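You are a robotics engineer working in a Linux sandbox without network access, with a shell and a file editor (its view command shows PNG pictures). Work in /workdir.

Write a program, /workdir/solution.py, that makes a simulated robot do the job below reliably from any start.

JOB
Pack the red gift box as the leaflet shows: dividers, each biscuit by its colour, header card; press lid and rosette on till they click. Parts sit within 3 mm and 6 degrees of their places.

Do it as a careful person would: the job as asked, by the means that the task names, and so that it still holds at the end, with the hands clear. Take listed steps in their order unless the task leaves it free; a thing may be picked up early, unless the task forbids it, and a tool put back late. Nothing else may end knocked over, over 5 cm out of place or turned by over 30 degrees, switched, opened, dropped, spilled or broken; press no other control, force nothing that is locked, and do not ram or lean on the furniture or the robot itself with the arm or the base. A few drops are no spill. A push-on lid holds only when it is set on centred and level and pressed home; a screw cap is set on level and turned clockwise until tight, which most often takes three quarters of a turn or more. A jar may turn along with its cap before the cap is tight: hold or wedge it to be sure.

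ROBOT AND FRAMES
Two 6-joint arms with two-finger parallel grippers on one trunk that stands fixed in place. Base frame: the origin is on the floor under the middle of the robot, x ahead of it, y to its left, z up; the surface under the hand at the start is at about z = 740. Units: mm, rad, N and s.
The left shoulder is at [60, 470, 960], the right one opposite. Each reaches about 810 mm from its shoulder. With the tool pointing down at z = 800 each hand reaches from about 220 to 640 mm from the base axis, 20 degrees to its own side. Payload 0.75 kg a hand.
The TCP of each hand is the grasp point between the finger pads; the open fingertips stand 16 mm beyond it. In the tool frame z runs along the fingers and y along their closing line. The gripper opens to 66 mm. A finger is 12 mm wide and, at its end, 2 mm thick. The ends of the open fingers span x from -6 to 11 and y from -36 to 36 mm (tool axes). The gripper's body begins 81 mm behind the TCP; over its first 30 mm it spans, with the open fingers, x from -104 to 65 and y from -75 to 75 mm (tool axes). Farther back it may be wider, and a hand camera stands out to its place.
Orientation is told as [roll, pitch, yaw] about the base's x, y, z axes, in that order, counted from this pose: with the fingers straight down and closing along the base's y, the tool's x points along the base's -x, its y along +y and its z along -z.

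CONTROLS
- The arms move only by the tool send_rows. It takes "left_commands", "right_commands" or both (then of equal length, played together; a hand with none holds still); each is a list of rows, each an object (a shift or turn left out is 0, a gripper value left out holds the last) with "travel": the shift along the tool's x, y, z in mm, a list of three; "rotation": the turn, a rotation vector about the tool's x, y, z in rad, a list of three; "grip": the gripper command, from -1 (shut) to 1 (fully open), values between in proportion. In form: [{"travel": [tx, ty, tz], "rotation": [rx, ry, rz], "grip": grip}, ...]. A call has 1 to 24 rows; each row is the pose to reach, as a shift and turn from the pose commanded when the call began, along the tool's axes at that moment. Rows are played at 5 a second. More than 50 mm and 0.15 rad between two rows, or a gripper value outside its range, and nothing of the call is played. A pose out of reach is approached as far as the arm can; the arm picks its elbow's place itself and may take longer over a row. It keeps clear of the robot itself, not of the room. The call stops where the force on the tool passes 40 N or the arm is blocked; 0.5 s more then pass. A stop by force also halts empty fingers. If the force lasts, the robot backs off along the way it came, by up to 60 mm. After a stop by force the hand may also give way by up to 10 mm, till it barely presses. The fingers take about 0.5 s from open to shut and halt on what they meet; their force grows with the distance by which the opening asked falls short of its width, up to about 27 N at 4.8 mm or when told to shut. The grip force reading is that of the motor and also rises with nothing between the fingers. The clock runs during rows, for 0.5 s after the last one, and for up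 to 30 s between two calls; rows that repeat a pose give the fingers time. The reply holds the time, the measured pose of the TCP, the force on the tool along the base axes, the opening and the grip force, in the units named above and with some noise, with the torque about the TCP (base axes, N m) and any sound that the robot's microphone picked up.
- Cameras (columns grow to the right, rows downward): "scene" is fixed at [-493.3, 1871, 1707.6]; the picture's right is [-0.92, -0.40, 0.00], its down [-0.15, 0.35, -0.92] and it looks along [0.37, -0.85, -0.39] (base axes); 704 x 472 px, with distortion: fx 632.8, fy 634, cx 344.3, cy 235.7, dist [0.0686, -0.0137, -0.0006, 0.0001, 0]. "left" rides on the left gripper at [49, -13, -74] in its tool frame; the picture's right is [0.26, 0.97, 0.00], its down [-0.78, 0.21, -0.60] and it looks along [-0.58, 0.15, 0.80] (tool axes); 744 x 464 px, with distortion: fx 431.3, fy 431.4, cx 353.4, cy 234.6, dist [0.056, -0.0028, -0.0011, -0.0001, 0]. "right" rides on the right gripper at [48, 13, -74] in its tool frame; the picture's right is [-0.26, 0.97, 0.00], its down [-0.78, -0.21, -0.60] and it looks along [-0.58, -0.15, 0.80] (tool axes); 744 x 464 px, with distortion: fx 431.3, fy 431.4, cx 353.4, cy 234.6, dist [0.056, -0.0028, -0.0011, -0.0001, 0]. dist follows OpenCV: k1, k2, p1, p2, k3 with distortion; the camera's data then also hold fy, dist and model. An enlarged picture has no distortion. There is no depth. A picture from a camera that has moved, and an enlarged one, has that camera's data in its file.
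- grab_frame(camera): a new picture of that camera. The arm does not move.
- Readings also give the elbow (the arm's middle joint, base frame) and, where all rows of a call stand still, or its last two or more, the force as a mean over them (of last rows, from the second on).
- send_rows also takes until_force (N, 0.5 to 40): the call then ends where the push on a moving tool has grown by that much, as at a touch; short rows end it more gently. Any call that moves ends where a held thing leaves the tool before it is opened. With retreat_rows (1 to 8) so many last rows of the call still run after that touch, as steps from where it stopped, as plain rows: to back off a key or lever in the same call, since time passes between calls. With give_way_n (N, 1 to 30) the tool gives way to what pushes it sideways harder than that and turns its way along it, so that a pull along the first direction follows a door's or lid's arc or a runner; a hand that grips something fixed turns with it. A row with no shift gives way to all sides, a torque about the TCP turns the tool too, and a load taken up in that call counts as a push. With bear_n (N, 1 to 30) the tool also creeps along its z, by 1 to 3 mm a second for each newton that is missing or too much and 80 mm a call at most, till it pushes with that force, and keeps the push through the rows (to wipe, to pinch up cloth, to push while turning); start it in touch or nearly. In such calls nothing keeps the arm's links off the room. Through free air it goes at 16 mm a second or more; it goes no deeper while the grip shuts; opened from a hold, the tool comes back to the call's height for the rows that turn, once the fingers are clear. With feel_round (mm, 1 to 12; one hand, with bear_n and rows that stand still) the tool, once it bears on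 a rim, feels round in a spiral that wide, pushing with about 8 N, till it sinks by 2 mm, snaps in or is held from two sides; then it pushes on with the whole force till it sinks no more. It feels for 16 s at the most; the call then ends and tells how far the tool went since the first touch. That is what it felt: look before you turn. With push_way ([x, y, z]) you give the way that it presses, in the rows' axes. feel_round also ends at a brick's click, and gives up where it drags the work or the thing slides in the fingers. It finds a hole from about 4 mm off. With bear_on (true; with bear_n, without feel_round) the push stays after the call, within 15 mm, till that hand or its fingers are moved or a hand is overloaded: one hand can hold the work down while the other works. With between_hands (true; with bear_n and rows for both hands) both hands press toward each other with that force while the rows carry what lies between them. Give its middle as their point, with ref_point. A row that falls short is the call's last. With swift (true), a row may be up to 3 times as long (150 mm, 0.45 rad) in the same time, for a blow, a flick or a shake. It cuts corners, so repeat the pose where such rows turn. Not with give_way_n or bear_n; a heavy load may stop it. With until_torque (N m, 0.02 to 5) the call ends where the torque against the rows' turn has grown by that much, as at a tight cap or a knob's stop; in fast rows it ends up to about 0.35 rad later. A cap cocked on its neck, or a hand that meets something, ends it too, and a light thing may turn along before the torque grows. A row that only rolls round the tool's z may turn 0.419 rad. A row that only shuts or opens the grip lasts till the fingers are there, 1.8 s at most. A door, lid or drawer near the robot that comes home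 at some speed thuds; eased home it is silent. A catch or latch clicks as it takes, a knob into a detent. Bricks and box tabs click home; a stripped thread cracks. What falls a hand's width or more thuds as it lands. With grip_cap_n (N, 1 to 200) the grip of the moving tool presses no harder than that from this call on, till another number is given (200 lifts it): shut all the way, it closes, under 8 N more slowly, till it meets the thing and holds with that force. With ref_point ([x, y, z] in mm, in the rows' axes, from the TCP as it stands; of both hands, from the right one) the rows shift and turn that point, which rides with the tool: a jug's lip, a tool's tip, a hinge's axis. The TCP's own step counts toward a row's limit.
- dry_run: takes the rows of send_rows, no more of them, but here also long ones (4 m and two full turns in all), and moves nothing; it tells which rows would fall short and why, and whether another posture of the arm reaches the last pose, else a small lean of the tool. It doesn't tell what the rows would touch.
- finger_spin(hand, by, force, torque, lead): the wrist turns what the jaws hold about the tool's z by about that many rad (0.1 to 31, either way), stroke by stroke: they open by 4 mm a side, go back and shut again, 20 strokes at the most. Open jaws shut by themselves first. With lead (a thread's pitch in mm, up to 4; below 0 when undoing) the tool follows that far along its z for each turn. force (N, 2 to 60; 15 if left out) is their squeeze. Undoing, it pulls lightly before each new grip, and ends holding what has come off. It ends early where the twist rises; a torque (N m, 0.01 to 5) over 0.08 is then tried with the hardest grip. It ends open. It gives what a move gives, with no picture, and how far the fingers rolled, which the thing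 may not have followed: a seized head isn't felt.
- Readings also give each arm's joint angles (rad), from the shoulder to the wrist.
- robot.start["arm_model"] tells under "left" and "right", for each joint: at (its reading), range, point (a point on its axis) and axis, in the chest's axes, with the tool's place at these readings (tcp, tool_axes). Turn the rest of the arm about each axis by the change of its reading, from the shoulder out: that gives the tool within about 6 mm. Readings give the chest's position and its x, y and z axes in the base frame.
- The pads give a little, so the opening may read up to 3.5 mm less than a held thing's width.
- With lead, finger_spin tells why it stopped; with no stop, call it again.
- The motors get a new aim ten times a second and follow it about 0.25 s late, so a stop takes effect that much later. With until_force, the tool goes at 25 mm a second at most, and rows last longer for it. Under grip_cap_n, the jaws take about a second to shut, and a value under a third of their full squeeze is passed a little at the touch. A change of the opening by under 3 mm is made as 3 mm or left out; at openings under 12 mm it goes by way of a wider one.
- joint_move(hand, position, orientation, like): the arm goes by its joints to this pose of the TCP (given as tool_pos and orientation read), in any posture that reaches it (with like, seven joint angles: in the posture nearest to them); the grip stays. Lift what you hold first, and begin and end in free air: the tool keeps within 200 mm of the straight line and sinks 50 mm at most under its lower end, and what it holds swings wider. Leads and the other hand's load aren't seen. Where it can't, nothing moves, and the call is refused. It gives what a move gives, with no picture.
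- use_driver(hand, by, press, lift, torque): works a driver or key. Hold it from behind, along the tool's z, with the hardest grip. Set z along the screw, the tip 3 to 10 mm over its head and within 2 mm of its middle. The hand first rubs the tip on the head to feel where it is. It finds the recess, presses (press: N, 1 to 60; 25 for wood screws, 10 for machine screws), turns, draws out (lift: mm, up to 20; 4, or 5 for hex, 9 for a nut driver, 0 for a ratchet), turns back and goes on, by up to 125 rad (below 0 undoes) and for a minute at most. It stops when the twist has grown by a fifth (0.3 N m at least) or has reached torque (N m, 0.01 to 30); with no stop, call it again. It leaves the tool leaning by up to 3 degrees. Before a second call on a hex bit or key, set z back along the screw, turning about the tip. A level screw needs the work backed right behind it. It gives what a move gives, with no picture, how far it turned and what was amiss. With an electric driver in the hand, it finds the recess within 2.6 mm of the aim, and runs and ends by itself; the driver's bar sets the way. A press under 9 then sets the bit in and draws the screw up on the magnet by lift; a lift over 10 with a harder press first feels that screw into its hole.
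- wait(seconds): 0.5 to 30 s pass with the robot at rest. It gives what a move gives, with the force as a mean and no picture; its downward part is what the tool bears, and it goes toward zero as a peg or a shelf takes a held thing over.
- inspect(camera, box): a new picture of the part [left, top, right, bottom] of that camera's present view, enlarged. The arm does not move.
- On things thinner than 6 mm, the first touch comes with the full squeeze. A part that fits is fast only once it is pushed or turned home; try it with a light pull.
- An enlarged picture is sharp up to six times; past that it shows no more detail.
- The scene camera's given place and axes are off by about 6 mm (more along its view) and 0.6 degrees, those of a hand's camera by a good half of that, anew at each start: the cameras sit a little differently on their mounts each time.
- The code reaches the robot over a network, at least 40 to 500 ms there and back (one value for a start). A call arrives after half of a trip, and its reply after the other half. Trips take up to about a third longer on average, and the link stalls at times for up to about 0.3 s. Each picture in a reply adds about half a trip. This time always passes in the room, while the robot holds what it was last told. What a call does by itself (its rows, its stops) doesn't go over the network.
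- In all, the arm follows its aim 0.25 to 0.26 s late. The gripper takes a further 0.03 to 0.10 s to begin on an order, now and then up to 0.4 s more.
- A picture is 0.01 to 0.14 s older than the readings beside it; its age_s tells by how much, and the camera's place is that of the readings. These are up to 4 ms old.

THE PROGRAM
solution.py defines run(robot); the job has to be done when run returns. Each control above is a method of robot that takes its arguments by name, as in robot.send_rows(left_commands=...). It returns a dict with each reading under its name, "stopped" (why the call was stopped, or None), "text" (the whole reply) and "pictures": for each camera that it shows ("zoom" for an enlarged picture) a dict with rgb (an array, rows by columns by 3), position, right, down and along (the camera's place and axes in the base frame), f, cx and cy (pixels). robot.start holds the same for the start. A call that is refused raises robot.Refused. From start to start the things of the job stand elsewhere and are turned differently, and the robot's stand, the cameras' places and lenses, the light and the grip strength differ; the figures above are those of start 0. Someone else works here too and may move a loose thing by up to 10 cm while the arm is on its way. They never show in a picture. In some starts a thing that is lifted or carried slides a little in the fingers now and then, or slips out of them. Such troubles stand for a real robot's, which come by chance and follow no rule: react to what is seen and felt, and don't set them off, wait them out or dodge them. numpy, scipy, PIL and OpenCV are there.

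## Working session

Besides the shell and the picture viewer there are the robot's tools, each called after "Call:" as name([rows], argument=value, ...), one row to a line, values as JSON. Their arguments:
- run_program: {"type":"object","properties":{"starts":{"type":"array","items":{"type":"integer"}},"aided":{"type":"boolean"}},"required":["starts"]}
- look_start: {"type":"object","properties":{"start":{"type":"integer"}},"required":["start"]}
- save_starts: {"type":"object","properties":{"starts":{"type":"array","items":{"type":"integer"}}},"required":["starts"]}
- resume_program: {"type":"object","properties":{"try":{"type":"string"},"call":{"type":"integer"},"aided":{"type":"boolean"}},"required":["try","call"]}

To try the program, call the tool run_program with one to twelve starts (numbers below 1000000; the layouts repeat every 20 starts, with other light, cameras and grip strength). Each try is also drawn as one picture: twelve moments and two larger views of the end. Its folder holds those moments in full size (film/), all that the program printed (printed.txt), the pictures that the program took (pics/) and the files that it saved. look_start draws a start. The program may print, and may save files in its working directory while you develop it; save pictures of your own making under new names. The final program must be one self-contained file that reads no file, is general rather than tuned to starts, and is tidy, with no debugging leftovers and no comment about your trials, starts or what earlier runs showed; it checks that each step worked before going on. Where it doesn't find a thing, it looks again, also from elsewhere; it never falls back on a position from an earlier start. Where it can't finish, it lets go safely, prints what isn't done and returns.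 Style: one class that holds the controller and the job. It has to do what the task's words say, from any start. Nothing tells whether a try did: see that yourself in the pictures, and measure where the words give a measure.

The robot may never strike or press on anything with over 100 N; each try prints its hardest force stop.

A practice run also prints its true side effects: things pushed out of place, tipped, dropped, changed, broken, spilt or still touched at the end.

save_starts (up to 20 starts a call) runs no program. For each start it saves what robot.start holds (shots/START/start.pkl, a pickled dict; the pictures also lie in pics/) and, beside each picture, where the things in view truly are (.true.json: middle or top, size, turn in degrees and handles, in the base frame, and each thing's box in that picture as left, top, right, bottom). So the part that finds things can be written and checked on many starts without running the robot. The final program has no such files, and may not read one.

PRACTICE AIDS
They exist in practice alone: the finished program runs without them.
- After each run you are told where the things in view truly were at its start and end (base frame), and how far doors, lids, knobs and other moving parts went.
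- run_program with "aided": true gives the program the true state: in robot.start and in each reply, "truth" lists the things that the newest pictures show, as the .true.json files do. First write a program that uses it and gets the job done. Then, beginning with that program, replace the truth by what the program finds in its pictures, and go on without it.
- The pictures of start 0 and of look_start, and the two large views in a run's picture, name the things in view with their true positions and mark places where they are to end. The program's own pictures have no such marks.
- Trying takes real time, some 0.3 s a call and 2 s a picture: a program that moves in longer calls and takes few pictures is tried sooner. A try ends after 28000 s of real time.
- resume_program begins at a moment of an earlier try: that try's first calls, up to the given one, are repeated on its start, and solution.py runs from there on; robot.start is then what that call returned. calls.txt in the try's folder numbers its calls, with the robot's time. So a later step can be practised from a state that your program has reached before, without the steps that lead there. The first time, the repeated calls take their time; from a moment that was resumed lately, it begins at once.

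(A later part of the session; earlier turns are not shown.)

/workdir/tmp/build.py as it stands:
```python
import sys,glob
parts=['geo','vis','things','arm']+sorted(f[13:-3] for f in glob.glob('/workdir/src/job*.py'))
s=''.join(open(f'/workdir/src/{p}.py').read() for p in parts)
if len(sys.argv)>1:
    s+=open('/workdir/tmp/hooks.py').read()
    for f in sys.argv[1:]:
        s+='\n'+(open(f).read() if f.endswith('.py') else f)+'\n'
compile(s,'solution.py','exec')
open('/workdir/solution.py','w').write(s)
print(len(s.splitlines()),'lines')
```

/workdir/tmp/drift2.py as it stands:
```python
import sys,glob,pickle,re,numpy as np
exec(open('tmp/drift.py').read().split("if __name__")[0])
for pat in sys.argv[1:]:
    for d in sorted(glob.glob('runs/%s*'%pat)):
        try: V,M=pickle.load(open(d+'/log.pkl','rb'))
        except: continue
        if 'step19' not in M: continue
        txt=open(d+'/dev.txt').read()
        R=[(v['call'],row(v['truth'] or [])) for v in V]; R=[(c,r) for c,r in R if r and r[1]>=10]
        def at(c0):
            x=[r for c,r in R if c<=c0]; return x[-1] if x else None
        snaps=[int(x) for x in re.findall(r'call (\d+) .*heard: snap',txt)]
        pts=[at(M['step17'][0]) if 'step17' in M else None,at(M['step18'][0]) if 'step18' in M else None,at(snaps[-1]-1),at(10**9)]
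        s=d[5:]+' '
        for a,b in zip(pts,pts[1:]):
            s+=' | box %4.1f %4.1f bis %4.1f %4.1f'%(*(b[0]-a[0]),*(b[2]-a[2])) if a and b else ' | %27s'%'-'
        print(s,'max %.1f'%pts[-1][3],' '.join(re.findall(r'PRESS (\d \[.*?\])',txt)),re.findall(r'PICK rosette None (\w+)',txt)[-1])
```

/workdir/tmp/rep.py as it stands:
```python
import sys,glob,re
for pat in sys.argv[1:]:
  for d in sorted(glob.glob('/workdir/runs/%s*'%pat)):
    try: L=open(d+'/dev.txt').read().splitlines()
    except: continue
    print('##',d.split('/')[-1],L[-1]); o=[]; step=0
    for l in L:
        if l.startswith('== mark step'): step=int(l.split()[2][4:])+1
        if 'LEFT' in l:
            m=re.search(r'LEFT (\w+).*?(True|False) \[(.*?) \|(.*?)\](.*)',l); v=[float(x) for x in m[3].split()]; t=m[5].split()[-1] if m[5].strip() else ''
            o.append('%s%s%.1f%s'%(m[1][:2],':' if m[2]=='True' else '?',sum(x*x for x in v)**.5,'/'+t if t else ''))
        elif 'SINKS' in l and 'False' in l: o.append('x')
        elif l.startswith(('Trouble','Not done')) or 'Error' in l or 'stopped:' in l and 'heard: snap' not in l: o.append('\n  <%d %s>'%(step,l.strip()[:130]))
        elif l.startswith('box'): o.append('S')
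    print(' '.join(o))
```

Call:
run_program(starts=[86,87,88,95,98,99,92,94,73,90,97,81], aided=true)

```text
start 86: the program ran to its end; ended at 1686 s after 831 calls; force stops 0; side effects: none; picture: runs/061_start86/film.png
truly, at the start (base frame, mm): long divider middle [464.0, -300.0, 762.0], turned -90.0 degrees; long divider middle [496.0, -300.0, 762.0], turned -90.0 degrees; short divider middle [368.0, -300.0, 762.0], turned -90.0 degrees; short divider middle [400.0, -300.0, 762.0], turned -90.0 degrees; short divider middle [432.0, -300.0, 762.0], turned -90.0 degrees; iced biscuit middle [472.0, 256.0, 752.0], turned -147.0 degrees; iced biscuit middle [386.0, 135.0, 752.0], turned -52.0 degrees; iced biscuit middle [394.0, 200.0, 752.0], turned -35.0 degrees; iced biscuit middle [416.0, 335.0, 752.0], turned 27.0 degrees; iced biscuit middle [463.0, 191.0, 752.0], turned 18.0 degrees; iced biscuit middle [481.0, 321.0, 752.0], turned 155.0 degrees; iced biscuit middle [406.0, 266.0, 752.0], turned -54.0 degrees; iced biscuit middle [526.0, 180.0, 752.0], turned -101.0 degrees; iced biscuit middle [538.0, 244.0, 752.0], turned 119.0 degrees; iced biscuit middle [448.0, 123.0, 752.0], turned -121.0 degrees; iced biscuit middle [515.0, 112.0, 752.0], turned -129.0 degrees
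truly, at the end (base frame, mm): long divider middle [518.0, -55.0, 758.0], turned -90.0 degrees; long divider middle [566.0, -56.0, 758.0], turned -90.0 degrees; short divider middle [542.0, -7.0, 758.0], turned 0.0 degrees; short divider middle [542.0, -55.0, 758.0], turned 180.0 degrees; short divider middle [542.0, -104.0, 758.0], turned 180.0 degrees; iced biscuit middle [494.0, 16.0, 752.0], turned -162.0 degrees; iced biscuit middle [589.0, -128.0, 752.0], turned -67.0 degrees; iced biscuit middle [494.0, -80.0, 752.0], turned -49.0 degrees; iced biscuit middle [494.0, -128.0, 752.0], turned -3.0 degrees; iced biscuit middle [543.0, 15.0, 752.0], turned 2.0 degrees; iced biscuit middle [590.0, 17.0, 752.0], turned -130.0 degrees; iced biscuit middle [542.0, -80.0, 752.0], turned -68.0 degrees; iced biscuit middle [542.0, -127.0, 752.0], turned -116.0 degrees; iced biscuit middle [543.0, -31.0, 752.0], turned 164.0 degrees; iced biscuit middle [591.0, -32.0, 752.0], turned -152.0 degrees; iced biscuit middle [590.0, -79.0, 752.0], turned -85.0 degrees

start 87: the program ran to its end; ended at 1662 s after 920 calls; force stops 0; side effects: none; picture: runs/061_start87/film.png
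truly, at the start (base frame, mm): long divider middle [414.0, -250.0, 762.0], turned -90.0 degrees; long divider middle [446.0, -250.0, 762.0], turned -90.0 degrees; short divider middle [318.0, -250.0, 762.0], turned -90.0 degrees; short divider middle [350.0, -250.0, 762.0], turned -90.0 degrees; short divider middle [382.0, -250.0, 762.0], turned -90.0 degrees; iced biscuit middle [501.0, 345.0, 752.0], turned -136.0 degrees; iced biscuit middle [440.0, 210.0, 752.0], turned -41.0 degrees; iced biscuit middle [436.0, 276.0, 752.0], turned -24.0 degrees; iced biscuit middle [431.0, 412.0, 752.0], turned 38.0 degrees; iced biscuit middle [506.0, 280.0, 752.0], turned 29.0 degrees; iced biscuit middle [498.0, 411.0, 752.0], turned 166.0 degrees; iced biscuit middle [435.0, 342.0, 752.0], turned -43.0 degrees; iced biscuit middle [569.0, 282.0, 752.0], turned -89.0 degrees; iced biscuit middle [569.0, 346.0, 752.0], turned 130.0 degrees; iced biscuit middle [504.0, 210.0, 752.0], turned -110.0 degrees; iced biscuit middle [572.0, 213.0, 752.0], turned -118.0 degrees
truly, at the end (base frame, mm): long divider middle [469.0, -4.0, 758.0], turned -90.0 degrees; long divider middle [516.0, -4.0, 758.0], turned -90.0 degrees; short divider middle [492.0, 44.0, 758.0], turned -180.0 degrees; short divider middle [493.0, -52.0, 758.0], turned 180.0 degrees; short divider middle [493.0, -4.0, 758.0], turned -180.0 degrees; iced biscuit middle [444.0, 69.0, 752.0], turned -165.0 degrees; iced biscuit middle [444.0, 22.0, 752.0], turned -55.0 degrees; iced biscuit middle [443.0, -28.0, 752.0], turned -38.0 degrees; iced biscuit middle [540.0, 20.0, 752.0], turned -96.0 degrees; iced biscuit middle [493.0, 67.0, 752.0], turned 15.0 degrees; iced biscuit middle [492.0, -28.0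, 752.0], turned -161.0 degrees; iced biscuit middle [541.0, -28.0, 752.0], turned -179.0 degrees; iced biscuit middle [540.0, 68.0, 752.0], turned 100.0 degrees; iced biscuit middle [445.0, -75.0, 752.0], turned -124.0 degrees; iced biscuit middle [493.0, -76.0, 752.0], turned -150.0 degrees; iced biscuit middle [540.0, -75.0, 752.0], turned -120.0 degrees

start 88: the program ran to its end; ended at 1604 s after 840 calls; force stops 0; side effects: none; picture: runs/061_start88/film.png
truly, at the start (base frame, mm): long divider middle [414.0, -250.0, 762.0], turned -90.0 degrees; long divider middle [446.0, -250.0, 762.0], turned -90.0 degrees; short divider middle [318.0, -250.0, 762.0], turned -90.0 degrees; short divider middle [350.0, -250.0, 762.0], turned -90.0 degrees; short divider middle [382.0, -250.0, 762.0], turned -90.0 degrees; iced biscuit middle [432.0, 318.0, 752.0], turned -150.0 degrees; iced biscuit middle [339.0, 203.0, 752.0], turned -55.0 degrees; iced biscuit middle [352.0, 267.0, 752.0], turned -38.0 degrees; iced biscuit middle [382.0, 400.0, 752.0], turned 23.0 degrees; iced biscuit middle [420.0, 254.0, 752.0], turned 15.0 degrees; iced biscuit middle [446.0, 382.0, 752.0], turned 151.0 degrees; iced biscuit middle [367.0, 332.0, 752.0], turned -57.0 degrees; iced biscuit middle [482.0, 239.0, 752.0], turned -104.0 degrees; iced biscuit middle [498.0, 301.0, 752.0], turned 115.0 degrees; iced biscuit middle [401.0, 186.0, 752.0], turned -125.0 degrees; iced biscuit middle [467.0, 172.0, 752.0], turned -133.0 degrees
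truly, at the end (base frame, mm): long divider middle [467.0, -6.0, 758.0], turned -90.0 degrees; long divider middle [515.0, -6.0, 758.0], turned -90.0 degrees; short divider middle [491.0, 42.0, 758.0], turned 180.0 degrees; short divider middle [491.0, -5.0, 758.0], turned 180.0 degrees; short divider middle [491.0, -53.0, 758.0], turned 180.0 degrees; iced biscuit middle [444.0, 65.0, 752.0], turned -165.0 degrees; iced biscuit middle [444.0, 17.0, 752.0], turned -56.0 degrees; iced biscuit middle [540.0, 68.0, 752.0], turned -25.0 degrees; iced biscuit middle [539.0, 18.0, 752.0], turned 97.0 degrees; iced biscuit middle [492.0, 65.0, 752.0], turned 0.0 degrees; iced biscuit middle [443.0, -30.0, 752.0], turned 120.0 degrees; iced biscuit middle [491.0, -29.0, 752.0], turned 32.0 degrees; iced biscuit middle [492.0, -77.0, 752.0], turned -150.0 degrees; iced biscuit middle [491.0, 18.0, 752.0], turned 100.0 degrees; iced biscuit middle [442.0, -77.0, 752.0], turned -111.0 degrees; iced biscuit middle [538.0, -29.0, 752.0], turned -59.0 degrees

start 95: the program ran to its end; ended at 1615 s after 907 calls; force stops 0; side effects: none; picture: runs/061_start95/film.png
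truly, at the start (base frame, mm): long divider middle [414.0, -250.0, 762.0], turned -90.0 degrees; long divider middle [446.0, -250.0, 762.0], turned -90.0 degrees; short divider middle [318.0, -250.0, 762.0], turned -90.0 degrees; short divider middle [350.0, -250.0, 762.0], turned -90.0 degrees; short divider middle [382.0, -250.0, 762.0], turned -90.0 degrees; iced biscuit middle [465.0, 338.0, 752.0], turned -131.0 degrees; iced biscuit middle [415.0, 199.0, 752.0], turned -36.0 degrees; iced biscuit middle [405.0, 264.0, 752.0], turned -19.0 degrees; iced biscuit middle [390.0, 399.0, 752.0], turned 42.0 degrees; iced biscuit middle [474.0, 274.0, 752.0], turned 34.0 degrees; iced biscuit middle [457.0, 404.0, 752.0], turned 171.0 degrees; iced biscuit middle [399.0, 330.0, 752.0], turned -38.0 degrees; iced biscuit middle [538.0, 280.0, 752.0], turned -85.0 degrees; iced biscuit middle [532.0, 344.0, 752.0], turned 134.0 degrees; iced biscuit middle [478.0, 204.0, 752.0], turned -106.0 degrees; iced biscuit middle [545.0, 212.0, 752.0], turned -114.0 degrees
truly, at the end (base frame, mm): long divider middle [469.0, -5.0, 758.0], turned -90.0 degrees; long divider middle [517.0, -5.0, 758.0], turned -90.0 degrees; short divider middle [493.0, 43.0, 758.0], turned -180.0 degrees; short divider middle [493.0, -54.0, 758.0], turned -180.0 degrees; short divider middle [493.0, -5.0, 758.0], turned -180.0 degrees; iced biscuit middle [445.0, 66.0, 752.0], turned -161.0 degrees; iced biscuit middle [494.0, 67.0, 752.0], turned -36.0 degrees; iced biscuit middle [541.0, 20.0, 752.0], turned 117.0 degrees; iced biscuit middle [446.0, 18.0, 752.0], turned 19.0 degrees; iced biscuit middle [493.0, 18.0, 752.0], turned 141.0 degrees; iced biscuit middle [493.0, -29.0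, 752.0], turned 37.0 degrees; iced biscuit middle [542.0, -29.0, 752.0], turned -115.0 degrees; iced biscuit middle [541.0, 66.0, 752.0], turned 104.0 degrees; iced biscuit middle [446.0, -77.0, 752.0], turned -120.0 degrees; iced biscuit middle [494.0, -77.0, 752.0], turned -144.0 degrees; iced biscuit middle [542.0, -76.0, 752.0], turned -115.0 degrees

start 98: the program ran to its end; ended at 1920 s after 826 calls; force stops 0; side effects: none; picture: runs/061_start98/film.png
truly, at the start (base frame, mm): long divider middle [464.0, -250.0, 762.0], turned -90.0 degrees; long divider middle [496.0, -250.0, 762.0], turned -90.0 degrees; short divider middle [368.0, -250.0, 762.0], turned -90.0 degrees; short divider middle [400.0, -250.0, 762.0], turned -90.0 degrees; short divider middle [432.0, -250.0, 762.0], turned -90.0 degrees; iced biscuit middle [483.0, 343.0, 752.0], turned -128.0 degrees; iced biscuit middle [441.0, 201.0, 752.0], turned -33.0 degrees; iced biscuit middle [428.0, 266.0, 752.0], turned -16.0 degrees; iced biscuit middle [405.0, 400.0, 752.0], turned 45.0 degrees; iced biscuit middle [496.0, 279.0, 752.0], turned 37.0 degrees; iced biscuit middle [471.0, 408.0, 752.0], turned 174.0 degrees; iced biscuit middle [417.0, 331.0, 752.0], turned -35.0 degrees; iced biscuit middle [559.0, 289.0, 752.0], turned -82.0 degrees; iced biscuit middle [550.0, 353.0, 752.0], turned 138.0 degrees; iced biscuit middle [504.0, 209.0, 752.0], turned -103.0 degrees; iced biscuit middle [570.0, 221.0, 752.0], turned -110.0 degrees
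truly, at the end (base frame, mm): long divider middle [516.0, -7.0, 758.0], turned -90.0 degrees; long divider middle [564.0, -7.0, 758.0], turned -90.0 degrees; short divider middle [541.0, 41.0, 758.0], turned 180.0 degrees; short divider middle [540.0, -55.0, 758.0], turned 180.0 degrees; short divider middle [540.0, -7.0, 758.0], turned 180.0 degrees; iced biscuit middle [492.0, 65.0, 752.0], turned -158.0 degrees; iced biscuit middle [540.0, 65.0, 752.0], turned -33.0 degrees; iced biscuit middle [541.0, 17.0, 752.0], turned 40.0 degrees; iced biscuit middle [588.0, 17.0, 752.0], turned 135.0 degrees; iced biscuit middle [493.0, 17.0, 752.0], turned 23.0 degrees; iced biscuit middle [590.0, 66.0, 752.0], turned -142.0 degrees; iced biscuit middle [540.0, -30.0, 752.0], turned 55.0 degrees; iced biscuit middle [539.0, -78.0, 752.0], turned -22.0 degrees; iced biscuit middle [491.0, -31.0, 752.0], turned 108.0 degrees; iced biscuit middle [493.0, -78.0, 752.0], turned -42.0 degrees; iced biscuit middle [587.0, -31.0, 752.0], turned 99.0 degrees

start 99: the program ran to its end; ended at 1410 s after 781 calls; force stops 0; side effects: none; picture: runs/061_start99/film.png
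truly, at the start (base frame, mm): long divider middle [414.0, -250.0, 762.0], turned -90.0 degrees; long divider middle [446.0, -250.0, 762.0], turned -90.0 degrees; short divider middle [318.0, -250.0, 762.0], turned -90.0 degrees; short divider middle [350.0, -250.0, 762.0], turned -90.0 degrees; short divider middle [382.0, -250.0, 762.0], turned -90.0 degrees; iced biscuit middle [426.0, 349.0, 752.0], turned -113.0 degrees; iced biscuit middle [421.0, 201.0, 752.0], turned -18.0 degrees; iced biscuit middle [392.0, 261.0, 752.0], turned -1.0 degrees; iced biscuit middle [336.0, 385.0, 752.0], turned 60.0 degrees; iced biscuit middle [455.0, 291.0, 752.0], turned 52.0 degrees; iced biscuit middle [398.0, 409.0, 752.0], turned -171.0 degrees; iced biscuit middle [366.0, 321.0, 752.0], turned -20.0 degrees; iced biscuit middle [513.0, 316.0, 752.0], turned -67.0 degrees; iced biscuit middle [489.0, 376.0, 752.0], turned 152.0 degrees; iced biscuit middle [480.0, 225.0, 752.0], turned -88.0 degrees; iced biscuit middle [542.0, 254.0, 752.0], turned -96.0 degrees
truly, at the end (base frame, mm): long divider middle [517.0, -6.0, 758.0], turned -90.0 degrees; long divider middle [469.0, -6.0, 758.0], turned -90.0 degrees; short divider middle [493.0, 42.0, 758.0], turned 180.0 degrees; short divider middle [493.0, -6.0, 758.0], turned 180.0 degrees; short divider middle [493.0, -54.0, 758.0], turned 179.0 degrees; iced biscuit middle [446.0, 65.0, 752.0], turned -144.0 degrees; iced biscuit middle [541.0, 18.0, 752.0], turned 150.0 degrees; iced biscuit middle [494.0, 65.0, 752.0], turned 36.0 degrees; iced biscuit middle [542.0, 66.0, 752.0], turned 174.0 degrees; iced biscuit middle [493.0, -77.0, 752.0], turned -98.0 degrees; iced biscuit middle [493.0, 18.0, 752.0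], turned 122.0 degrees; iced biscuit middle [445.0, -78.0, 752.0], turned -118.0 degrees; iced biscuit middle [540.0, -30.0, 752.0], turned -51.0 degrees; iced biscuit middle [445.0, 17.0, 752.0], turned -96.0 degrees; header card middle [581.0, -6.0, 779.0], turned -90.0 degrees; box lid middle [493.0, -6.0, 781.0], turned -90.0 degrees

start 92: the program ran to its end; ended at 1793 s after 873 calls; force stops 0; side effects: none; picture: runs/061_start92/film.png
truly, at the start (base frame, mm): long divider middle [414.0, -400.0, 762.0], turned -90.0 degrees; long divider middle [446.0, -400.0, 762.0], turned -90.0 degrees; short divider middle [318.0, -400.0, 762.0], turned -90.0 degrees; short divider middle [350.0, -400.0, 762.0], turned -90.0 degrees; short divider middle [382.0, -400.0, 762.0], turned -90.0 degrees; iced biscuit middle [479.0, 212.0, 752.0], turned -153.0 degrees; iced biscuit middle [380.0, 102.0, 752.0], turned -58.0 degrees; iced biscuit middle [396.0, 165.0, 752.0], turned -41.0 degrees; iced biscuit middle [433.0, 297.0, 752.0], turned 20.0 degrees; iced biscuit middle [464.0, 149.0, 752.0], turned 12.0 degrees; iced biscuit middle [496.0, 275.0, 752.0], turned 148.0 degrees; iced biscuit middle [415.0, 229.0, 752.0], turned -60.0 degrees; iced biscuit middle [525.0, 130.0, 752.0], turned -107.0 degrees; iced biscuit middle [544.0, 192.0, 752.0], turned 112.0 degrees; iced biscuit middle [441.0, 82.0, 752.0], turned -128.0 degrees; iced biscuit middle [506.0, 64.0, 752.0], turned -136.0 degrees
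truly, at the end (base frame, mm): long divider middle [518.0, -156.0, 758.0], turned -90.0 degrees; long divider middle [469.0, -156.0, 758.0], turned -90.0 degrees; short divider middle [493.0, -108.0, 758.0], turned 180.0 degrees; short divider middle [493.0, -155.0, 758.0], turned 180.0 degrees; short divider middle [493.0, -204.0, 758.0], turned -180.0 degrees; iced biscuit middle [447.0, -84.0, 752.0], turned -169.0 degrees; iced biscuit middle [445.0, -132.0, 752.0], turned -74.0 degrees; iced biscuit middle [444.0, -179.0, 752.0], turned -71.0 degrees; iced biscuit middle [494.0, -180.0, 752.0], turned -26.0 degrees; iced biscuit middle [493.0, -84.0, 752.0], turned -19.0 degrees; iced biscuit middle [493.0, -131.0, 752.0], turned 103.0 degrees; iced biscuit middle [541.0, -132.0, 752.0], turned -106.0 degrees; iced biscuit middle [493.0, -227.0, 752.0], turned -137.0 degrees; iced biscuit middle [542.0, -84.0, 752.0], turned 66.0 degrees; iced biscuit middle [446.0, -228.0, 752.0], turned -143.0 degrees; iced biscuit middle [541.0, -179.0, 752.0], turned -136.0 degrees

start 94: the program ran to its end; ended at 1699 s after 855 calls; force stops 0; side effects: none; picture: runs/061_start94/film.png
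truly, at the start (base frame, mm): long divider middle [414.0, -300.0, 762.0], turned -90.0 degrees; long divider middle [446.0, -300.0, 762.0], turned -90.0 degrees; short divider middle [318.0, -300.0, 762.0], turned -90.0 degrees; short divider middle [350.0, -300.0, 762.0], turned -90.0 degrees; short divider middle [382.0, -300.0, 762.0], turned -90.0 degrees; iced biscuit middle [496.0, 279.0, 752.0], turned -133.0 degrees; iced biscuit middle [442.0, 141.0, 752.0], turned -38.0 degrees; iced biscuit middle [435.0, 207.0, 752.0], turned -21.0 degrees; iced biscuit middle [423.0, 342.0, 752.0], turned 40.0 degrees; iced biscuit middle [504.0, 215.0, 752.0], turned 32.0 degrees; iced biscuit middle [490.0, 345.0, 752.0], turned 169.0 degrees; iced biscuit middle [430.0, 273.0, 752.0], turned -40.0 degrees; iced biscuit middle [567.0, 219.0, 752.0], turned -87.0 degrees; iced biscuit middle [564.0, 283.0, 752.0], turned 133.0 degrees; iced biscuit middle [506.0, 144.0, 752.0], turned -107.0 degrees; iced biscuit middle [573.0, 151.0, 752.0], turned -115.0 degrees
truly, at the end (base frame, mm): long divider middle [515.0, -56.0, 758.0], turned -90.0 degrees; long divider middle [467.0, -56.0, 758.0], turned -90.0 degrees; short divider middle [491.0, -8.0, 758.0], turned 180.0 degrees; short divider middle [491.0, -104.0, 758.0], turned -180.0 degrees; short divider middle [491.0, -56.0, 758.0], turned -180.0 degrees; iced biscuit middle [443.0, 15.0, 752.0], turned -148.0 degrees; iced biscuit middle [443.0, -32.0, 752.0], turned -38.0 degrees; iced biscuit middle [491.0, -32.0, 752.0], turned -36.0 degrees; iced biscuit middle [442.0, -128.0, 752.0], turned -21.0 degrees; iced biscuit middle [539.0, -127.0, 752.0], turned -13.0 degrees; iced biscuit middle [540.0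, 16.0, 752.0], turned 153.0 degrees; iced biscuit middle [539.0, -31.0, 752.0], turned 50.0 degrees; iced biscuit middle [491.0, -128.0, 752.0], turned -117.0 degrees; iced biscuit middle [442.0, -81.0, 752.0], turned 118.0 degrees; iced biscuit middle [491.0, -80.0, 752.0], turned -109.0 degrees; iced biscuit middle [540.0, -79.0, 752.0], turned -161.0 degrees

start 73: the program ran to its end; ended at 1644 s after 750 calls; force stops 0; side effects: none; picture: runs/061_start73/film.png
truly, at the start (base frame, mm): long divider middle [364.0, -200.0, 762.0], turned -90.0 degrees; long divider middle [396.0, -200.0, 762.0], turned -90.0 degrees; short divider middle [268.0, -200.0, 762.0], turned -90.0 degrees; short divider middle [300.0, -200.0, 762.0], turned -90.0 degrees; short divider middle [332.0, -200.0, 762.0], turned -90.0 degrees; iced biscuit middle [404.0, 415.0, 752.0], turned -140.0 degrees; iced biscuit middle [333.0, 285.0, 752.0], turned -45.0 degrees; iced biscuit middle [333.0, 351.0, 752.0], turned -28.0 degrees; iced biscuit middle [339.0, 487.0, 752.0], turned 33.0 degrees; iced biscuit middle [403.0, 350.0, 752.0], turned 25.0 degrees; iced biscuit middle [406.0, 481.0, 752.0], turned 162.0 degrees; iced biscuit middle [337.0, 417.0, 752.0], turned -47.0 degrees; iced biscuit middle [467.0, 347.0, 752.0], turned -94.0 degrees; iced biscuit middle [471.0, 411.0, 752.0], turned 126.0 degrees; iced biscuit middle [396.0, 280.0, 752.0], turned -114.0 degrees; iced biscuit middle [464.0, 278.0, 752.0], turned -122.0 degrees
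truly, at the end (base frame, mm): long divider middle [417.0, 44.0, 758.0], turned -90.0 degrees; long divider middle [465.0, 44.0, 758.0], turned -90.0 degrees; short divider middle [441.0, -4.0, 758.0], turned -180.0 degrees; short divider middle [442.0, 91.0, 758.0], turned 180.0 degrees; short divider middle [442.0, 43.0, 758.0], turned -180.0 degrees; iced biscuit middle [395.0, 114.0, 752.0], turned 176.0 degrees; iced biscuit middle [394.0, 67.0, 752.0], turned -60.0 degrees; iced biscuit middle [441.0, 67.0, 752.0], turned -43.0 degrees; iced biscuit middle [441.0, 20.0, 752.0], turned -11.0 degrees; iced biscuit middle [441.0, 115.0, 752.0], turned -5.0 degrees; iced biscuit middle [394.0, 19.0, 752.0], turned 119.0 degrees; iced biscuit middle [489.0, 67.0, 752.0], turned -77.0 degrees; iced biscuit middle [441.0, -29.0, 752.0], turned -123.0 degrees; iced biscuit middle [490.0, 115.0, 752.0], turned 95.0 degrees; iced biscuit middle [393.0, -28.0, 752.0], turned -125.0 degrees; iced biscuit middle [489.0, 19.0, 752.0], turned -138.0 degrees

start 90: the program ran to its end; ended at 1544 s after 819 calls; force stops 0; side effects: none; picture: runs/061_start90/film.png
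truly, at the start (base frame, mm): long divider middle [364.0, -400.0, 762.0], turned -90.0 degrees; long divider middle [396.0, -400.0, 762.0], turned -90.0 degrees; short divider middle [268.0, -400.0, 762.0], turned -90.0 degrees; short divider middle [300.0, -400.0, 762.0], turned -90.0 degrees; short divider middle [332.0, -400.0, 762.0], turned -90.0 degrees; iced biscuit middle [420.0, 199.0, 752.0], turned -127.0 degrees; iced biscuit middle [380.0, 56.0, 752.0], turned -32.0 degrees; iced biscuit middle [366.0, 120.0, 752.0], turned -15.0 degrees; iced biscuit middle [341.0, 254.0, 752.0], turned 46.0 degrees; iced biscuit middle [434.0, 135.0, 752.0], turned 38.0 degrees; iced biscuit middle [407.0, 263.0, 752.0], turned 175.0 degrees; iced biscuit middle [355.0, 186.0, 752.0], turned -34.0 degrees; iced biscuit middle [497.0, 146.0, 752.0], turned -81.0 degrees; iced biscuit middle [487.0, 210.0, 752.0], turned 139.0 degrees; iced biscuit middle [443.0, 65.0, 752.0], turned -101.0 degrees; iced biscuit middle [510.0, 79.0, 752.0], turned -109.0 degrees
truly, at the end (base frame, mm): long divider middle [465.0, -156.0, 758.0], turned -90.0 degrees; long divider middle [417.0, -156.0, 758.0], turned -90.0 degrees; short divider middle [441.0, -204.0, 758.0], turned -180.0 degrees; short divider middle [441.0, -108.0, 758.0], turned -180.0 degrees; short divider middle [441.0, -156.0, 758.0], turned -180.0 degrees; iced biscuit middle [441.0, -227.0, 752.0], turned -157.0 degrees; iced biscuit middle [393.0, -132.0, 752.0], turned -47.0 degrees; iced biscuit middle [393.0, -180.0, 752.0], turned -30.0 degrees; iced biscuit middle [442.0, -180.0, 752.0], turned 16.0 degrees; iced biscuit middle [442.0, -85.0, 752.0], turned 38.0 degrees; iced biscuit middle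 [441.0, -132.0, 752.0], turned 144.0 degrees; iced biscuit middle [490.0, -131.0, 752.0], turned -63.0 degrees; iced biscuit middle [394.0, -84.0, 752.0], turned -96.0 degrees; iced biscuit middle [489.0, -83.0, 752.0], turned 93.0 degrees; iced biscuit middle [393.0, -228.0, 752.0], turned -27.0 degrees; iced biscuit middle [490.0, -179.0, 752.0], turned -140.0 degrees

start 97: the program ran to its end; ended at 1719 s after 841 calls; force stops 0; side effects: none; picture: runs/061_start97/film.png
truly, at the start (base frame, mm): long divider middle [364.0, -400.0, 762.0], turned -90.0 degrees; long divider middle [396.0, -400.0, 762.0], turned -90.0 degrees; short divider middle [268.0, -400.0, 762.0], turned -90.0 degrees; short divider middle [300.0, -400.0, 762.0], turned -90.0 degrees; short divider middle [332.0, -400.0, 762.0], turned -90.0 degrees; iced biscuit middle [411.0, 185.0, 752.0], turned -139.0 degrees; iced biscuit middle [343.0, 53.0, 752.0], turned -44.0 degrees; iced biscuit middle [342.0, 119.0, 752.0], turned -27.0 degrees; iced biscuit middle [345.0, 255.0, 752.0], turned 35.0 degrees; iced biscuit middle [412.0, 120.0, 752.0], turned 26.0 degrees; iced biscuit middle [412.0, 251.0, 752.0], turned 163.0 degrees; iced biscuit middle [344.0, 185.0, 752.0], turned -46.0 degrees; iced biscuit middle [476.0, 118.0, 752.0], turned -92.0 degrees; iced biscuit middle [479.0, 182.0, 752.0], turned 127.0 degrees; iced biscuit middle [407.0, 50.0, 752.0], turned -113.0 degrees; iced biscuit middle [475.0, 49.0, 752.0], turned -121.0 degrees
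truly, at the end (base frame, mm): long divider middle [419.0, -156.0, 758.0], turned -90.0 degrees; long divider middle [467.0, -156.0, 758.0], turned -90.0 degrees; short divider middle [443.0, -204.0, 758.0], turned 180.0 degrees; short divider middle [443.0, -108.0, 758.0], turned -180.0 degrees; short divider middle [443.0, -156.0, 758.0], turned -180.0 degrees; iced biscuit middle [492.0, -180.0, 752.0], turned -153.0 degrees; iced biscuit middle [394.0, -132.0, 752.0], turned -59.0 degrees; iced biscuit middle [395.0, -180.0, 752.0], turned -41.0 degrees; iced biscuit middle [443.0, -179.0, 752.0], turned -10.0 degrees; iced biscuit middle [443.0, -84.0, 752.0], turned 27.0 degrees; iced biscuit middle [443.0, -131.0, 752.0], turned 134.0 degrees; iced biscuit middle [491.0, -131.0, 752.0], turned -45.0 degrees; iced biscuit middle [395.0, -84.0, 752.0], turned -92.0 degrees; iced biscuit middle [491.0, -83.0, 752.0], turned 113.0 degrees; iced biscuit middle [395.0, -228.0, 752.0], turned -128.0 degrees; iced biscuit middle [443.0, -227.0, 752.0], turned -120.0 degrees

start 81: the program ran to its end; ended at 1645 s after 849 calls; force stops 0; side effects: none; picture: runs/061_start81/film.png
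truly, at the start (base frame, mm): long divider middle [364.0, -350.0, 762.0], turned -90.0 degrees; long divider middle [396.0, -350.0, 762.0], turned -90.0 degrees; short divider middle [268.0, -350.0, 762.0], turned -90.0 degrees; short divider middle [300.0, -350.0, 762.0], turned -90.0 degrees; short divider middle [332.0, -350.0, 762.0], turned -90.0 degrees; iced biscuit middle [412.0, 250.0, 752.0], turned -120.0 degrees; iced biscuit middle [390.0, 104.0, 752.0], turned -25.0 degrees; iced biscuit middle [368.0, 166.0, 752.0], turned -8.0 degrees; iced biscuit middle [326.0, 295.0, 752.0], turned 54.0 degrees; iced biscuit middle [433.0, 189.0, 752.0], turned 45.0 degrees; iced biscuit middle [391.0, 313.0, 752.0], turned -178.0 degrees; iced biscuit middle [348.0, 229.0, 752.0], turned -27.0 degrees; iced biscuit middle [494.0, 208.0, 752.0], turned -73.0 degrees; iced biscuit middle [476.0, 270.0, 752.0], turned 146.0 degrees; iced biscuit middle [451.0, 121.0, 752.0], turned -94.0 degrees; iced biscuit middle [516.0, 142.0, 752.0], turned -102.0 degrees
truly, at the end (base frame, mm): long divider middle [467.0, -106.0, 758.0], turned -90.0 degrees; long divider middle [419.0, -106.0, 758.0], turned -90.0 degrees; short divider middle [443.0, -154.0, 758.0], turned -180.0 degrees; short divider middle [442.0, -57.0, 758.0], turned -180.0 degrees; short divider middle [442.0, -105.0, 758.0], turned -180.0 degrees; iced biscuit middle [396.0, -34.0, 752.0], turned -135.0 degrees; iced biscuit middle [395.0, -82.0, 752.0], turned -25.0 degrees; iced biscuit middle [491.0, -33.0, 752.0], turned 7.0 degrees; iced biscuit middle [395.0, -178.0, 752.0], turned -22.0 degrees; iced biscuit middle [491.0, -178.0, 752.0], turned -15.0 degrees; iced biscuit middle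 [395.0, -129.0, 752.0], turned 107.0 degrees; iced biscuit middle [443.0, -130.0, 752.0], turned -88.0 degrees; iced biscuit middle [444.0, -177.0, 752.0], turned -149.0 degrees; iced biscuit middle [443.0, -81.0, 752.0], turned 131.0 degrees; iced biscuit middle [491.0, -81.0, 752.0], turned -123.0 degrees; iced biscuit middle [491.0, -130.0, 752.0], turned -132.0 degrees
```

```bash
cd /workdir && python tmp/rep.py 061 | grep -v "^lo" | cut -c1-200; python tmp/drift2.py 061; grep -h PRESS runs/061*/dev.txt | cut -c1-330
```

```text
## 061_start73 calls 750 views 224 cpu 83
S lo:0.4 lo:0.5 sh:0.3/0.1 sh:1.7/0.4 sh:0.4/0.4 br:1.4/2.5 pi:0.9/1.2 gr:0.6/1.2 wh:1.6/0.3 pi:0.3/0.6 gr:0.7/0.6 wh:2.7/0.4 br:0.5/0.8 gr:0.2/0.9 wh:1.2/0.3 br:2.4/0.3 pi:0.7/47.9 ca:1.3 li:0.4 ro:3
## 061_start81 calls 849 views 254 cpu 193
S S lo:0.3 lo:0.7 sh:2.5/0.7 sh:2.1/0.3 sh:0.5/0.8 br:2.7/1.2 pi:1.1/0.1 gr:0.7/0.1 wh:1.7/0.3 pi:1.5/47.4 gr:0.5/0.2 wh:1.6/1.1 br:2.6/2.3 gr:0.6/0.5 wh:5.6/0.3 br:0.9/1.1 pi:0.6/1.4 ca:0.6 li:1.1 ro
## 061_start86 calls 831 views 243 cpu 250
S lo:0.4 lo:0.0 sh:1.9/0.3 sh:2.2/0.5 sh:0.5/0.7 br:0.3/0.7 pi:1.6/48.1 gr:0.4/0.2 wh:0.9/1.2 pi:2.6/2.2 gr:0.7/0.9 wh:0.6/0.6 br:0.9/0.9 gr:0.7/0.9 wh:0.5/1.5 br:0.7/1.0 pi:0.8/0.6 ca:1.3 li:0.5 ro:1
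## 061_start87 calls 920 views 251 cpu 122
S x lo:0.2 lo:0.2 sh:0.8/0.8 sh:3.1/0.1 sh:0.1/0.5 br:1.4/1.8 pi:1.1/1.4 gr:0.7/1.5 wh:1.1/1.8 pi:0.2/2.1 gr:1.4/0.9 wh:1.1/0.5 br:1.2/0.0 gr:0.7/0.7 wh:1.3/0.5 br:0.4/0.7 pi:0.4/47.5 ca:1.0 li:0.9 x 
  <19 Trouble: the right arm cannot reach along its way> 
  <19 Trouble: the right arm cannot reach its goal> 
  <19 Trouble: the right arm cannot reach its goal> ro:4.5 ro:0.4
## 061_start88 calls 840 views 249 cpu 134
S S lo:0.3 lo:0.4 sh:0.1/0.5 sh:2.8/0.3 sh:0.5/0.3 br:1.6/2.2 pi:2.1/2.3 gr:1.4/1.4 wh:2.2/0.5 pi:1.4/1.9 gr:1.4/0.8 wh:0.6/0.8 br:0.5/1.6 gr:1.0/1.7 wh:0.4/1.4 br:3.0/2.8 pi:0.5/46.4 ca:0.7 li:0.7 
  <19 Trouble: the rosette is not where it was> S ro:1.2 ro:3.5
## 061_start90 calls 819 views 252 cpu 168
S S lo:0.3 lo:0.4 sh:2.0/0.0 sh:1.9/0.8 sh:0.9/0.3 br:0.9/0.9 pi:0.2/0.6 gr:0.1/0.9 wh:1.3/0.8 pi:1.5/1.9 gr:1.0/0.6 wh:0.9/0.9 br:1.1/0.6 gr:1.2/0.5 wh:3.5/0.4 br:1.0/0.4 pi:0.5/48.2 ca:1.2 li:0.8 ro
## 061_start92 calls 873 views 246 cpu 188
S lo:0.3 lo:0.1 sh:1.2/0.7 sh:1.2/0.0 sh:0.8/0.2 br:1.3/1.7 pi:0.6/0.4 gr:0.5/0.7 wh:0.8/0.5 pi:0.7/0.9 gr:0.9/0.8 wh:2.3/1.4 br:2.4/1.5 gr:0.2/0.8 wh:0.7/1.0 br:1.2/1.2 pi:0.2/47.5 ca:0.4 li:0.9 ro:1
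## 061_start94 calls 855 views 240 cpu 137
S lo:0.1 lo:0.1 sh:3.6/0.8 sh:2.8/0.3 sh:0.2/0.4 br:0.7/0.6 pi:1.3/0.9 gr:1.9/1.9 wh:1.8/0.2 pi:3.0/49.0 gr:0.2/0.4 wh:1.0/0.9 br:0.5/1.3 gr:0.6/0.5 wh:0.4/2.6 br:1.0/2.0 pi:1.3/1.7 ca:1.6 li:1.0 
  <19 Trouble: the rosette is not between the fingers> S ro:2.1 ro:2.8
## 061_start95 calls 907 views 244 cpu 113
S lo:0.2 lo:0.3 sh:1.0/0.4 sh:2.2/0.5 sh:0.1/0.9 br:1.1/1.0 pi:0.6/1.0 gr:0.7/1.0 wh:0.9/0.6 pi:1.3/1.8 gr:1.1/1.0 wh:0.4/0.5 br:0.8/0.7 gr:1.4/1.1 wh:1.6/1.7 br:0.8/0.8 pi:0.7/47.4 ca:3.6 li:0.7 ro:2
## 061_start97 calls 841 views 251 cpu 154
S S lo:0.2 lo:0.3 sh:1.8/0.1 sh:1.7/0.2 sh:0.3/0.8 br:1.1/0.3 pi:0.1/0.2 gr:0.4/0.6 wh:1.1/0.7 pi:0.6/0.4 gr:0.5/0.9 wh:1.0/0.8 br:0.5/0.7 gr:0.5/0.4 wh:1.5/0.5 br:0.8/0.8 pi:0.3/47.4 ca:1.3 li:0.6 ro
## 061_start98 calls 826 views 243 cpu 216
S lo:0.3 lo:0.3 sh:0.2/0.1 sh:2.0/0.3 
  <4 Trouble: the short divider is not where it was> S sh:1.1/0.8 br:0.8/0.9 pi:0.6/1.3 gr:1.5/1.0 wh:4.4/1.3 pi:0.9/1.2 gr:0.7/0.6 wh:1.5/2.0 br:1.0/0.5 gr:1.2/2.0 wh:3.4/0.5 br:2.6/1.0 pi:1.3/48.6 c
## 061_start99 calls 781 views 230 cpu 98
S lo:0.4 lo:0.4 sh:0.2/0.4 sh:2.5/0.3 sh:0.2/0.7 br:1.9/1.0 pi:0.7/47.1 gr:0.8/1.0 wh:0.4/0.8 pi:1.7/1.5 gr:1.1/0.4 wh:0.4/0.7 br:1.3/0.6 gr:2.2/0.3 wh:0.8/0.7 br:1.9/1.3 pi:1.9/1.8 ca:1.3 
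  <18 Trouble: the lid is not where it was> S li:0.9 ro:1.3 ro:3.7
061_start73  | box  1.0  1.3 bis  0.0  0.0 | box -2.0 -1.7 bis  0.3 -0.1 | box  0.0  0.0 bis -0.1  0.0 max 2.4 5 [ 1.  3. -1.] 3 [ 0. -1.  0.] right
061_start81  | box -1.0  0.0 bis  0.9  0.0 | box  2.0  1.3 bis -0.6  0.0 | box  0.0  0.3 bis  0.0 -0.2 max 1.2 5 [ 0.  1. -2.] 3 [-1. -2.  0.] right
061_start86  | box  0.0 -0.3 bis -0.4 -0.4 | box  1.0  1.0 bis  0.2 -0.2 | box  0.0  0.0 bis  0.0 -0.1 max 1.9 5 [-2. -2. -2.] 3 [3. 3. 0.] right
061_start87  | box  0.0 -0.3 bis  0.0  0.2 | box  2.5  3.0 bis  0.1 -0.6 | box -0.5  0.0 bis -0.0  0.5 max 2.1 5 [-5. -7. -5.] 3 [-13.  14.  -1.] right
061_start88  | box -1.0  0.0 bis  0.4  0.0 | box  1.0  0.3 bis -0.1  0.4 | box  0.0  0.7 bis  0.1 -0.5 max 1.9 4 [-7. -9. -4.] 4 [-7. -8. -1.] right
061_start90  | box  1.0  0.3 bis -0.6  0.3 | box  0.0  0.0 bis  0.5  0.2 | box  0.0  0.0 bis  0.0  0.0 max 1.4 4 [-2. -2. -3.] 3 [-1. -2. -0.] right
061_start92  | box  0.0  0.0 bis  0.0  0.0 | box  3.0  1.0 bis -0.3  0.0 | box  0.0  0.0 bis  0.0 -0.2 max 1.6 5 [ 2.  2. -3.] 4 [11.  9.  3.] right
061_start94  | box  0.0  0.0 bis -0.4 -0.1 | box  0.0  1.0 bis  0.5 -0.1 | box  0.0  0.0 bis -0.4 -0.1 max 1.4 5 [5. 5. 0.] 4 [2. 0. 0.] right
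061_start95  | box  0.0  0.3 bis  0.1  0.2 | box  3.0  1.7 bis  0.0 -0.0 | box  0.0  0.0 bis  0.0  0.0 max 1.3 6 [ 3.  2. -4.] 3 [-14. -13.  -2.] right
061_start97  | box  0.0  1.0 bis -0.3 -0.3 | box  2.0  0.0 bis -0.1  0.2 | box  0.0  0.0 bis  0.2  0.0 max 1.0 5 [-10.  -8.  -4.] 3 [-6. -5. -1.] right
061_start98  | box  0.0 -0.3 bis -0.1  0.2 | box  0.0  0.0 bis  0.0  0.0 | box  0.0  0.0 bis  0.0  0.0 max 2.2 4 [ 2.  1. -2.] 4 [-15. -15.  -1.] right
061_start99  | box -1.0 -0.3 bis  0.4  0.1 | box  1.0  0.3 bis -0.2 -0.1 | box  0.0 -0.3 bis  0.0  0.2 max 1.4 5 [ 0.  0. -1.] 4 [11. 11.  2.] right
   PRESS 5 [ 1.  3. -1.] tilt 0.47 [-0.1 -0.2 -0.1][4. 7. 9.] [-0.2 -0.4 -0.1][-4. -6. 10.] [-0.4 -0.9 -0.2][ -8. -11.  14.] [-0.5 -1.1 -1.3][ 3.  5. 18.] [-0.5 -0.9 -1.2][ 1.  3. -1.]
   PRESS 3 [ 0. -1.  0.] tilt 0.15 [-0.3 -0.3  1.1][ 10. -12.  15.] [-0.7 -0.   0.4][-3.  5. 12.] [-0.6 -0.3  0.7][ 0. -1.  0.]
   PRESS 5 [ 0.  1. -2.] tilt 0.14 [ 0.1  0.1 -0.1][2. 2. 9.] [ 0.1  0.1 -0.2][-5. -6. 11.] [ 0.3  0.2 -0.2][ 1.  1. 16.] [ 0.   0.1 -1.3][ 7.  7. 19.] [-0.2  0.2 -1.3][ 0.  1. -2.]
   PRESS 3 [-1. -2.  0.] tilt 0.00 [0.5 0.4 1.2][ 8.  8. 14.] [0.2 0.2 0.2][-3. -4. 12.] [0.2 0.2 0.2][-1. -2.  0.]
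   PRESS 5 [-2. -2. -2.] tilt 0.47 [ 0.1 -0.2 -0.6][ 8.  8. 10.] [-0.1 -0.3 -0.7][10.  8. 13.] [-0.2 -0.5 -0.9][ 7.  7. 15.] [-0.5 -0.7 -1.8][ 8.  9. 17.] [-1.  -1.3 -1.3][-2. -2. -2.]
   PRESS 3 [3. 3. 0.] tilt 0.30 [0.6 1.3 1.7][13. 12. 14.] [0.  1.  0.8][-0. -1. 14.] [-0.5  0.3  1.5][3. 3. 0.]
   PRESS 5 [-5. -7. -5.] tilt 0.46 [-0.3 -0.1 -0.4][2. 1. 9.] [-0.4 -0.4 -0.4][ 2.  3. 11.] [-0.6 -0.6 -0.2][-3. -2. 12.] [-0.1 -0.3 -1. ][16. 16. 17.] [-0.4 -0.2 -0.7][-5. -7. -5.]
   PRESS 3 [-13.  14.  -1.] tilt 0.30 [ 0.3 -0.1  0.2][ 13. -14.  14.] [-0.4  1.  -0.7][ 7. -8. 14.] [-0.   0.3  3.4][-13.  14.  -1.]
   PRESS 4 [-7. -9. -4.] tilt 0.42 [ 0.3  0.3 -0.5][ 8. 12.  9.] [ 0.4  0.3 -0.6][-4. -4. 12.] [ 0.1  0.6 -1.7][10. 13. 13.] [-0.1 -0.  -1.2][-7. -9. -4.]
   PRESS 4 [-7. -8. -1.] tilt 0.30 [ 0.7 -0.4  1.2][-10. -10.   9.] [ 0.7 -0.8  0.7][-1. -1. 14.] [ 0.6 -0.9  0. ][10. 10. 19.] [ 0.5 -1.1  0.9][-7. -8. -1.]
   PRESS 4 [-2. -2. -3.] tilt 0.16 [ 0.  -0.1 -0.2][-1. -2. 10.] [ 0.  -0.2 -0.3][ 4.  3. 15.] [-0.1 -0.4 -1.1][-0. -1. 14.] [-0.2 -0.3 -1. ][-2. -2. -3.]
   PRESS 3 [-1. -2. -0.] tilt 0.00 [0.2 0.8 1.6][ 0.  0. 11.] [-0.   0.3  0.8][ 3.  1. 15.] [-0.2  0.4  1. ][-1. -2. -0.]
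   PRESS 5 [ 2.  2. -3.] tilt 0.15 [ 0.1  0.1 -0.1][-0.  0.  9.] [ 0.1 -0.  -0.3][11.  7. 15.] [-0.2 -0.5 -0.4][-1. -0. 14.] [-0.5 -0.6 -1.4][ 6.  4. 16.] [-0.9 -0.7 -1.1][ 2.  2. -3.]
   PRESS 4 [11.  9.  3.] tilt 0.15 [-0.1  0.4  1.6][-4. -3. 10.] [0.1 0.2 1.3][ 7.  5. 16.] [-0.3  0.1  0.4][-5. -2. 14.] [-0.3  0.2  0.6][11.  9.  3.]
   PRESS 5 [5. 5. 0.] tilt 0.30 [ 0.   0.1 -0.2][ 8.  8. 10.] [ 0.   0.  -0.2][-3. -5. 10.] [-0.1 -0.1 -0.5][11. 10. 14.] [-0.6 -0.1 -1.3][ 5.  5. 18.] [-1.3 -0.5 -1.2][5. 5. 0.]
   PRESS 4 [2. 0. 0.] tilt 0.15 [ 1.3 -0.2  1.3][13. 11. 11.] [ 1.1 -0.3  1.3][-2. -1. 12.] [ 0.9 -0.1  0.2][-6. -6. 13.] [1.3 0.9 3.6][2. 0. 0.]
   PRESS 6 [ 3.  2. -4.] tilt 0.46 [-0.3  0.1 -1.5][8. 8. 6.] [-0.3  0.  -1.9][12. 16. 10.] [-0.4 -0.1 -2. ][ 9. 12. 13.] [-0.7 -0.1 -2. ][ 5.  9. 14.] [-0.5  0.2 -2.5][ 3.  3. 14.] [-0.5  0.3 -2. ][ 3.  2. -4.]
   PRESS 3 [-14. -13.  -2.] tilt 0.30 [ 0.3 -0.7  0.6][14. 14. 15.] [-0.6 -2.3 -0.3][ 0. -1. 16.] [ 0.6 -1.3  2. ][-14. -13.  -2.]
   PRESS 5 [-10.  -8.  -4.] tilt 0.01 [-0.2 -0.   0. ][-5. -5.  9.] [-0.3 -0.  -0.2][ 1. -1. 12.] [-0.4 -0.  -0.4][ 6.  5. 16.] [-0.6 -0.5 -1. ][ 5.  4. 20.] [-1.1 -0.8 -0.6][-10.  -8.  -4.]
   PRESS 3 [-6. -5. -1.] tilt 0.00 [ 0.  -0.4  1.9][-9. -8. 10.] [ 0.2 -0.6  0.5][ 6.  3. 18.] [ 0.  -0.6  1. ][-6. -5. -1.]
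   PRESS 4 [ 2.  1. -2.] tilt 0.61 [-0.3 -0.1 -0.9][-3. -3.  8.] [-0.1 -0.2 -1.1][ 1.  2. 12.] [-0.5 -0.5 -2.2][ 9.  9. 14.] [-0.9 -0.5 -2. ][ 2.  1. -2.]
   PRESS 4 [-15. -15.  -1.] tilt 0.45 [-0.7  0.8  2.2][-12. -11.   8.] [-0.7  0.7  1.8][ 1.  1. 13.] [-0.9  0.7  0.8][ 3.  3. 18.] [-0.9  0.6  3.3][-15. -15.  -1.]
   PRESS 5 [ 0.  0. -1.] tilt 0.29 [ 0.1  0.4 -0.7][-1. -1.  9.] [-0.4 -0.2 -0.7][-6. -7. 10.] [-0.3 -0.2 -1. ][12. 15. 17.] [-0.6 -0.1 -2. ][12. 12. 17.] [-1.2 -0.7 -1.2][ 0.  0. -1.]
   PRESS 4 [11. 11.  2.] tilt 0.30 [-0.  -0.7  0.4][ 3.  3. 10.] [-0.3 -1.   0.1][ 8.  9. 14.] [-0.7 -1.3 -0.6][-3. -1. 13.] [1.1 1.  1.6][11. 11.  2.]
```

```bash
cd /workdir && python tmp/build.py && wc -l solution.py && awk 'length>120' solution.py | head && python tmp/lint.py | grep -v "unused local\|top$" | head -20; grep -n -i "truth\|debug\|hook\|start [0-9]\|trial\|open(" solution.py | head -20
```

```text
2094 lines
2094 solution.py
unused __init__
727:CARD_HOOKED = 11.0
1834:    def hook_in(self, arm, place, side):
1840:        self.slide(arm, self.goal(arm, entering, CARD_HOOKED), 2.5, free=False)
1841:        self.settle(arm, self.goal(arm, entering, CARD_HOOKED), 1.5, 2.5, 0.02, 0.03, free=False)
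1851:            self.hook_in(arm, leaned(upright, lean), side)
1854:                tips = inverse(self.box()) @ self.goal(arm, upright, CARD_HOOKED - 2) @ TIPS
```

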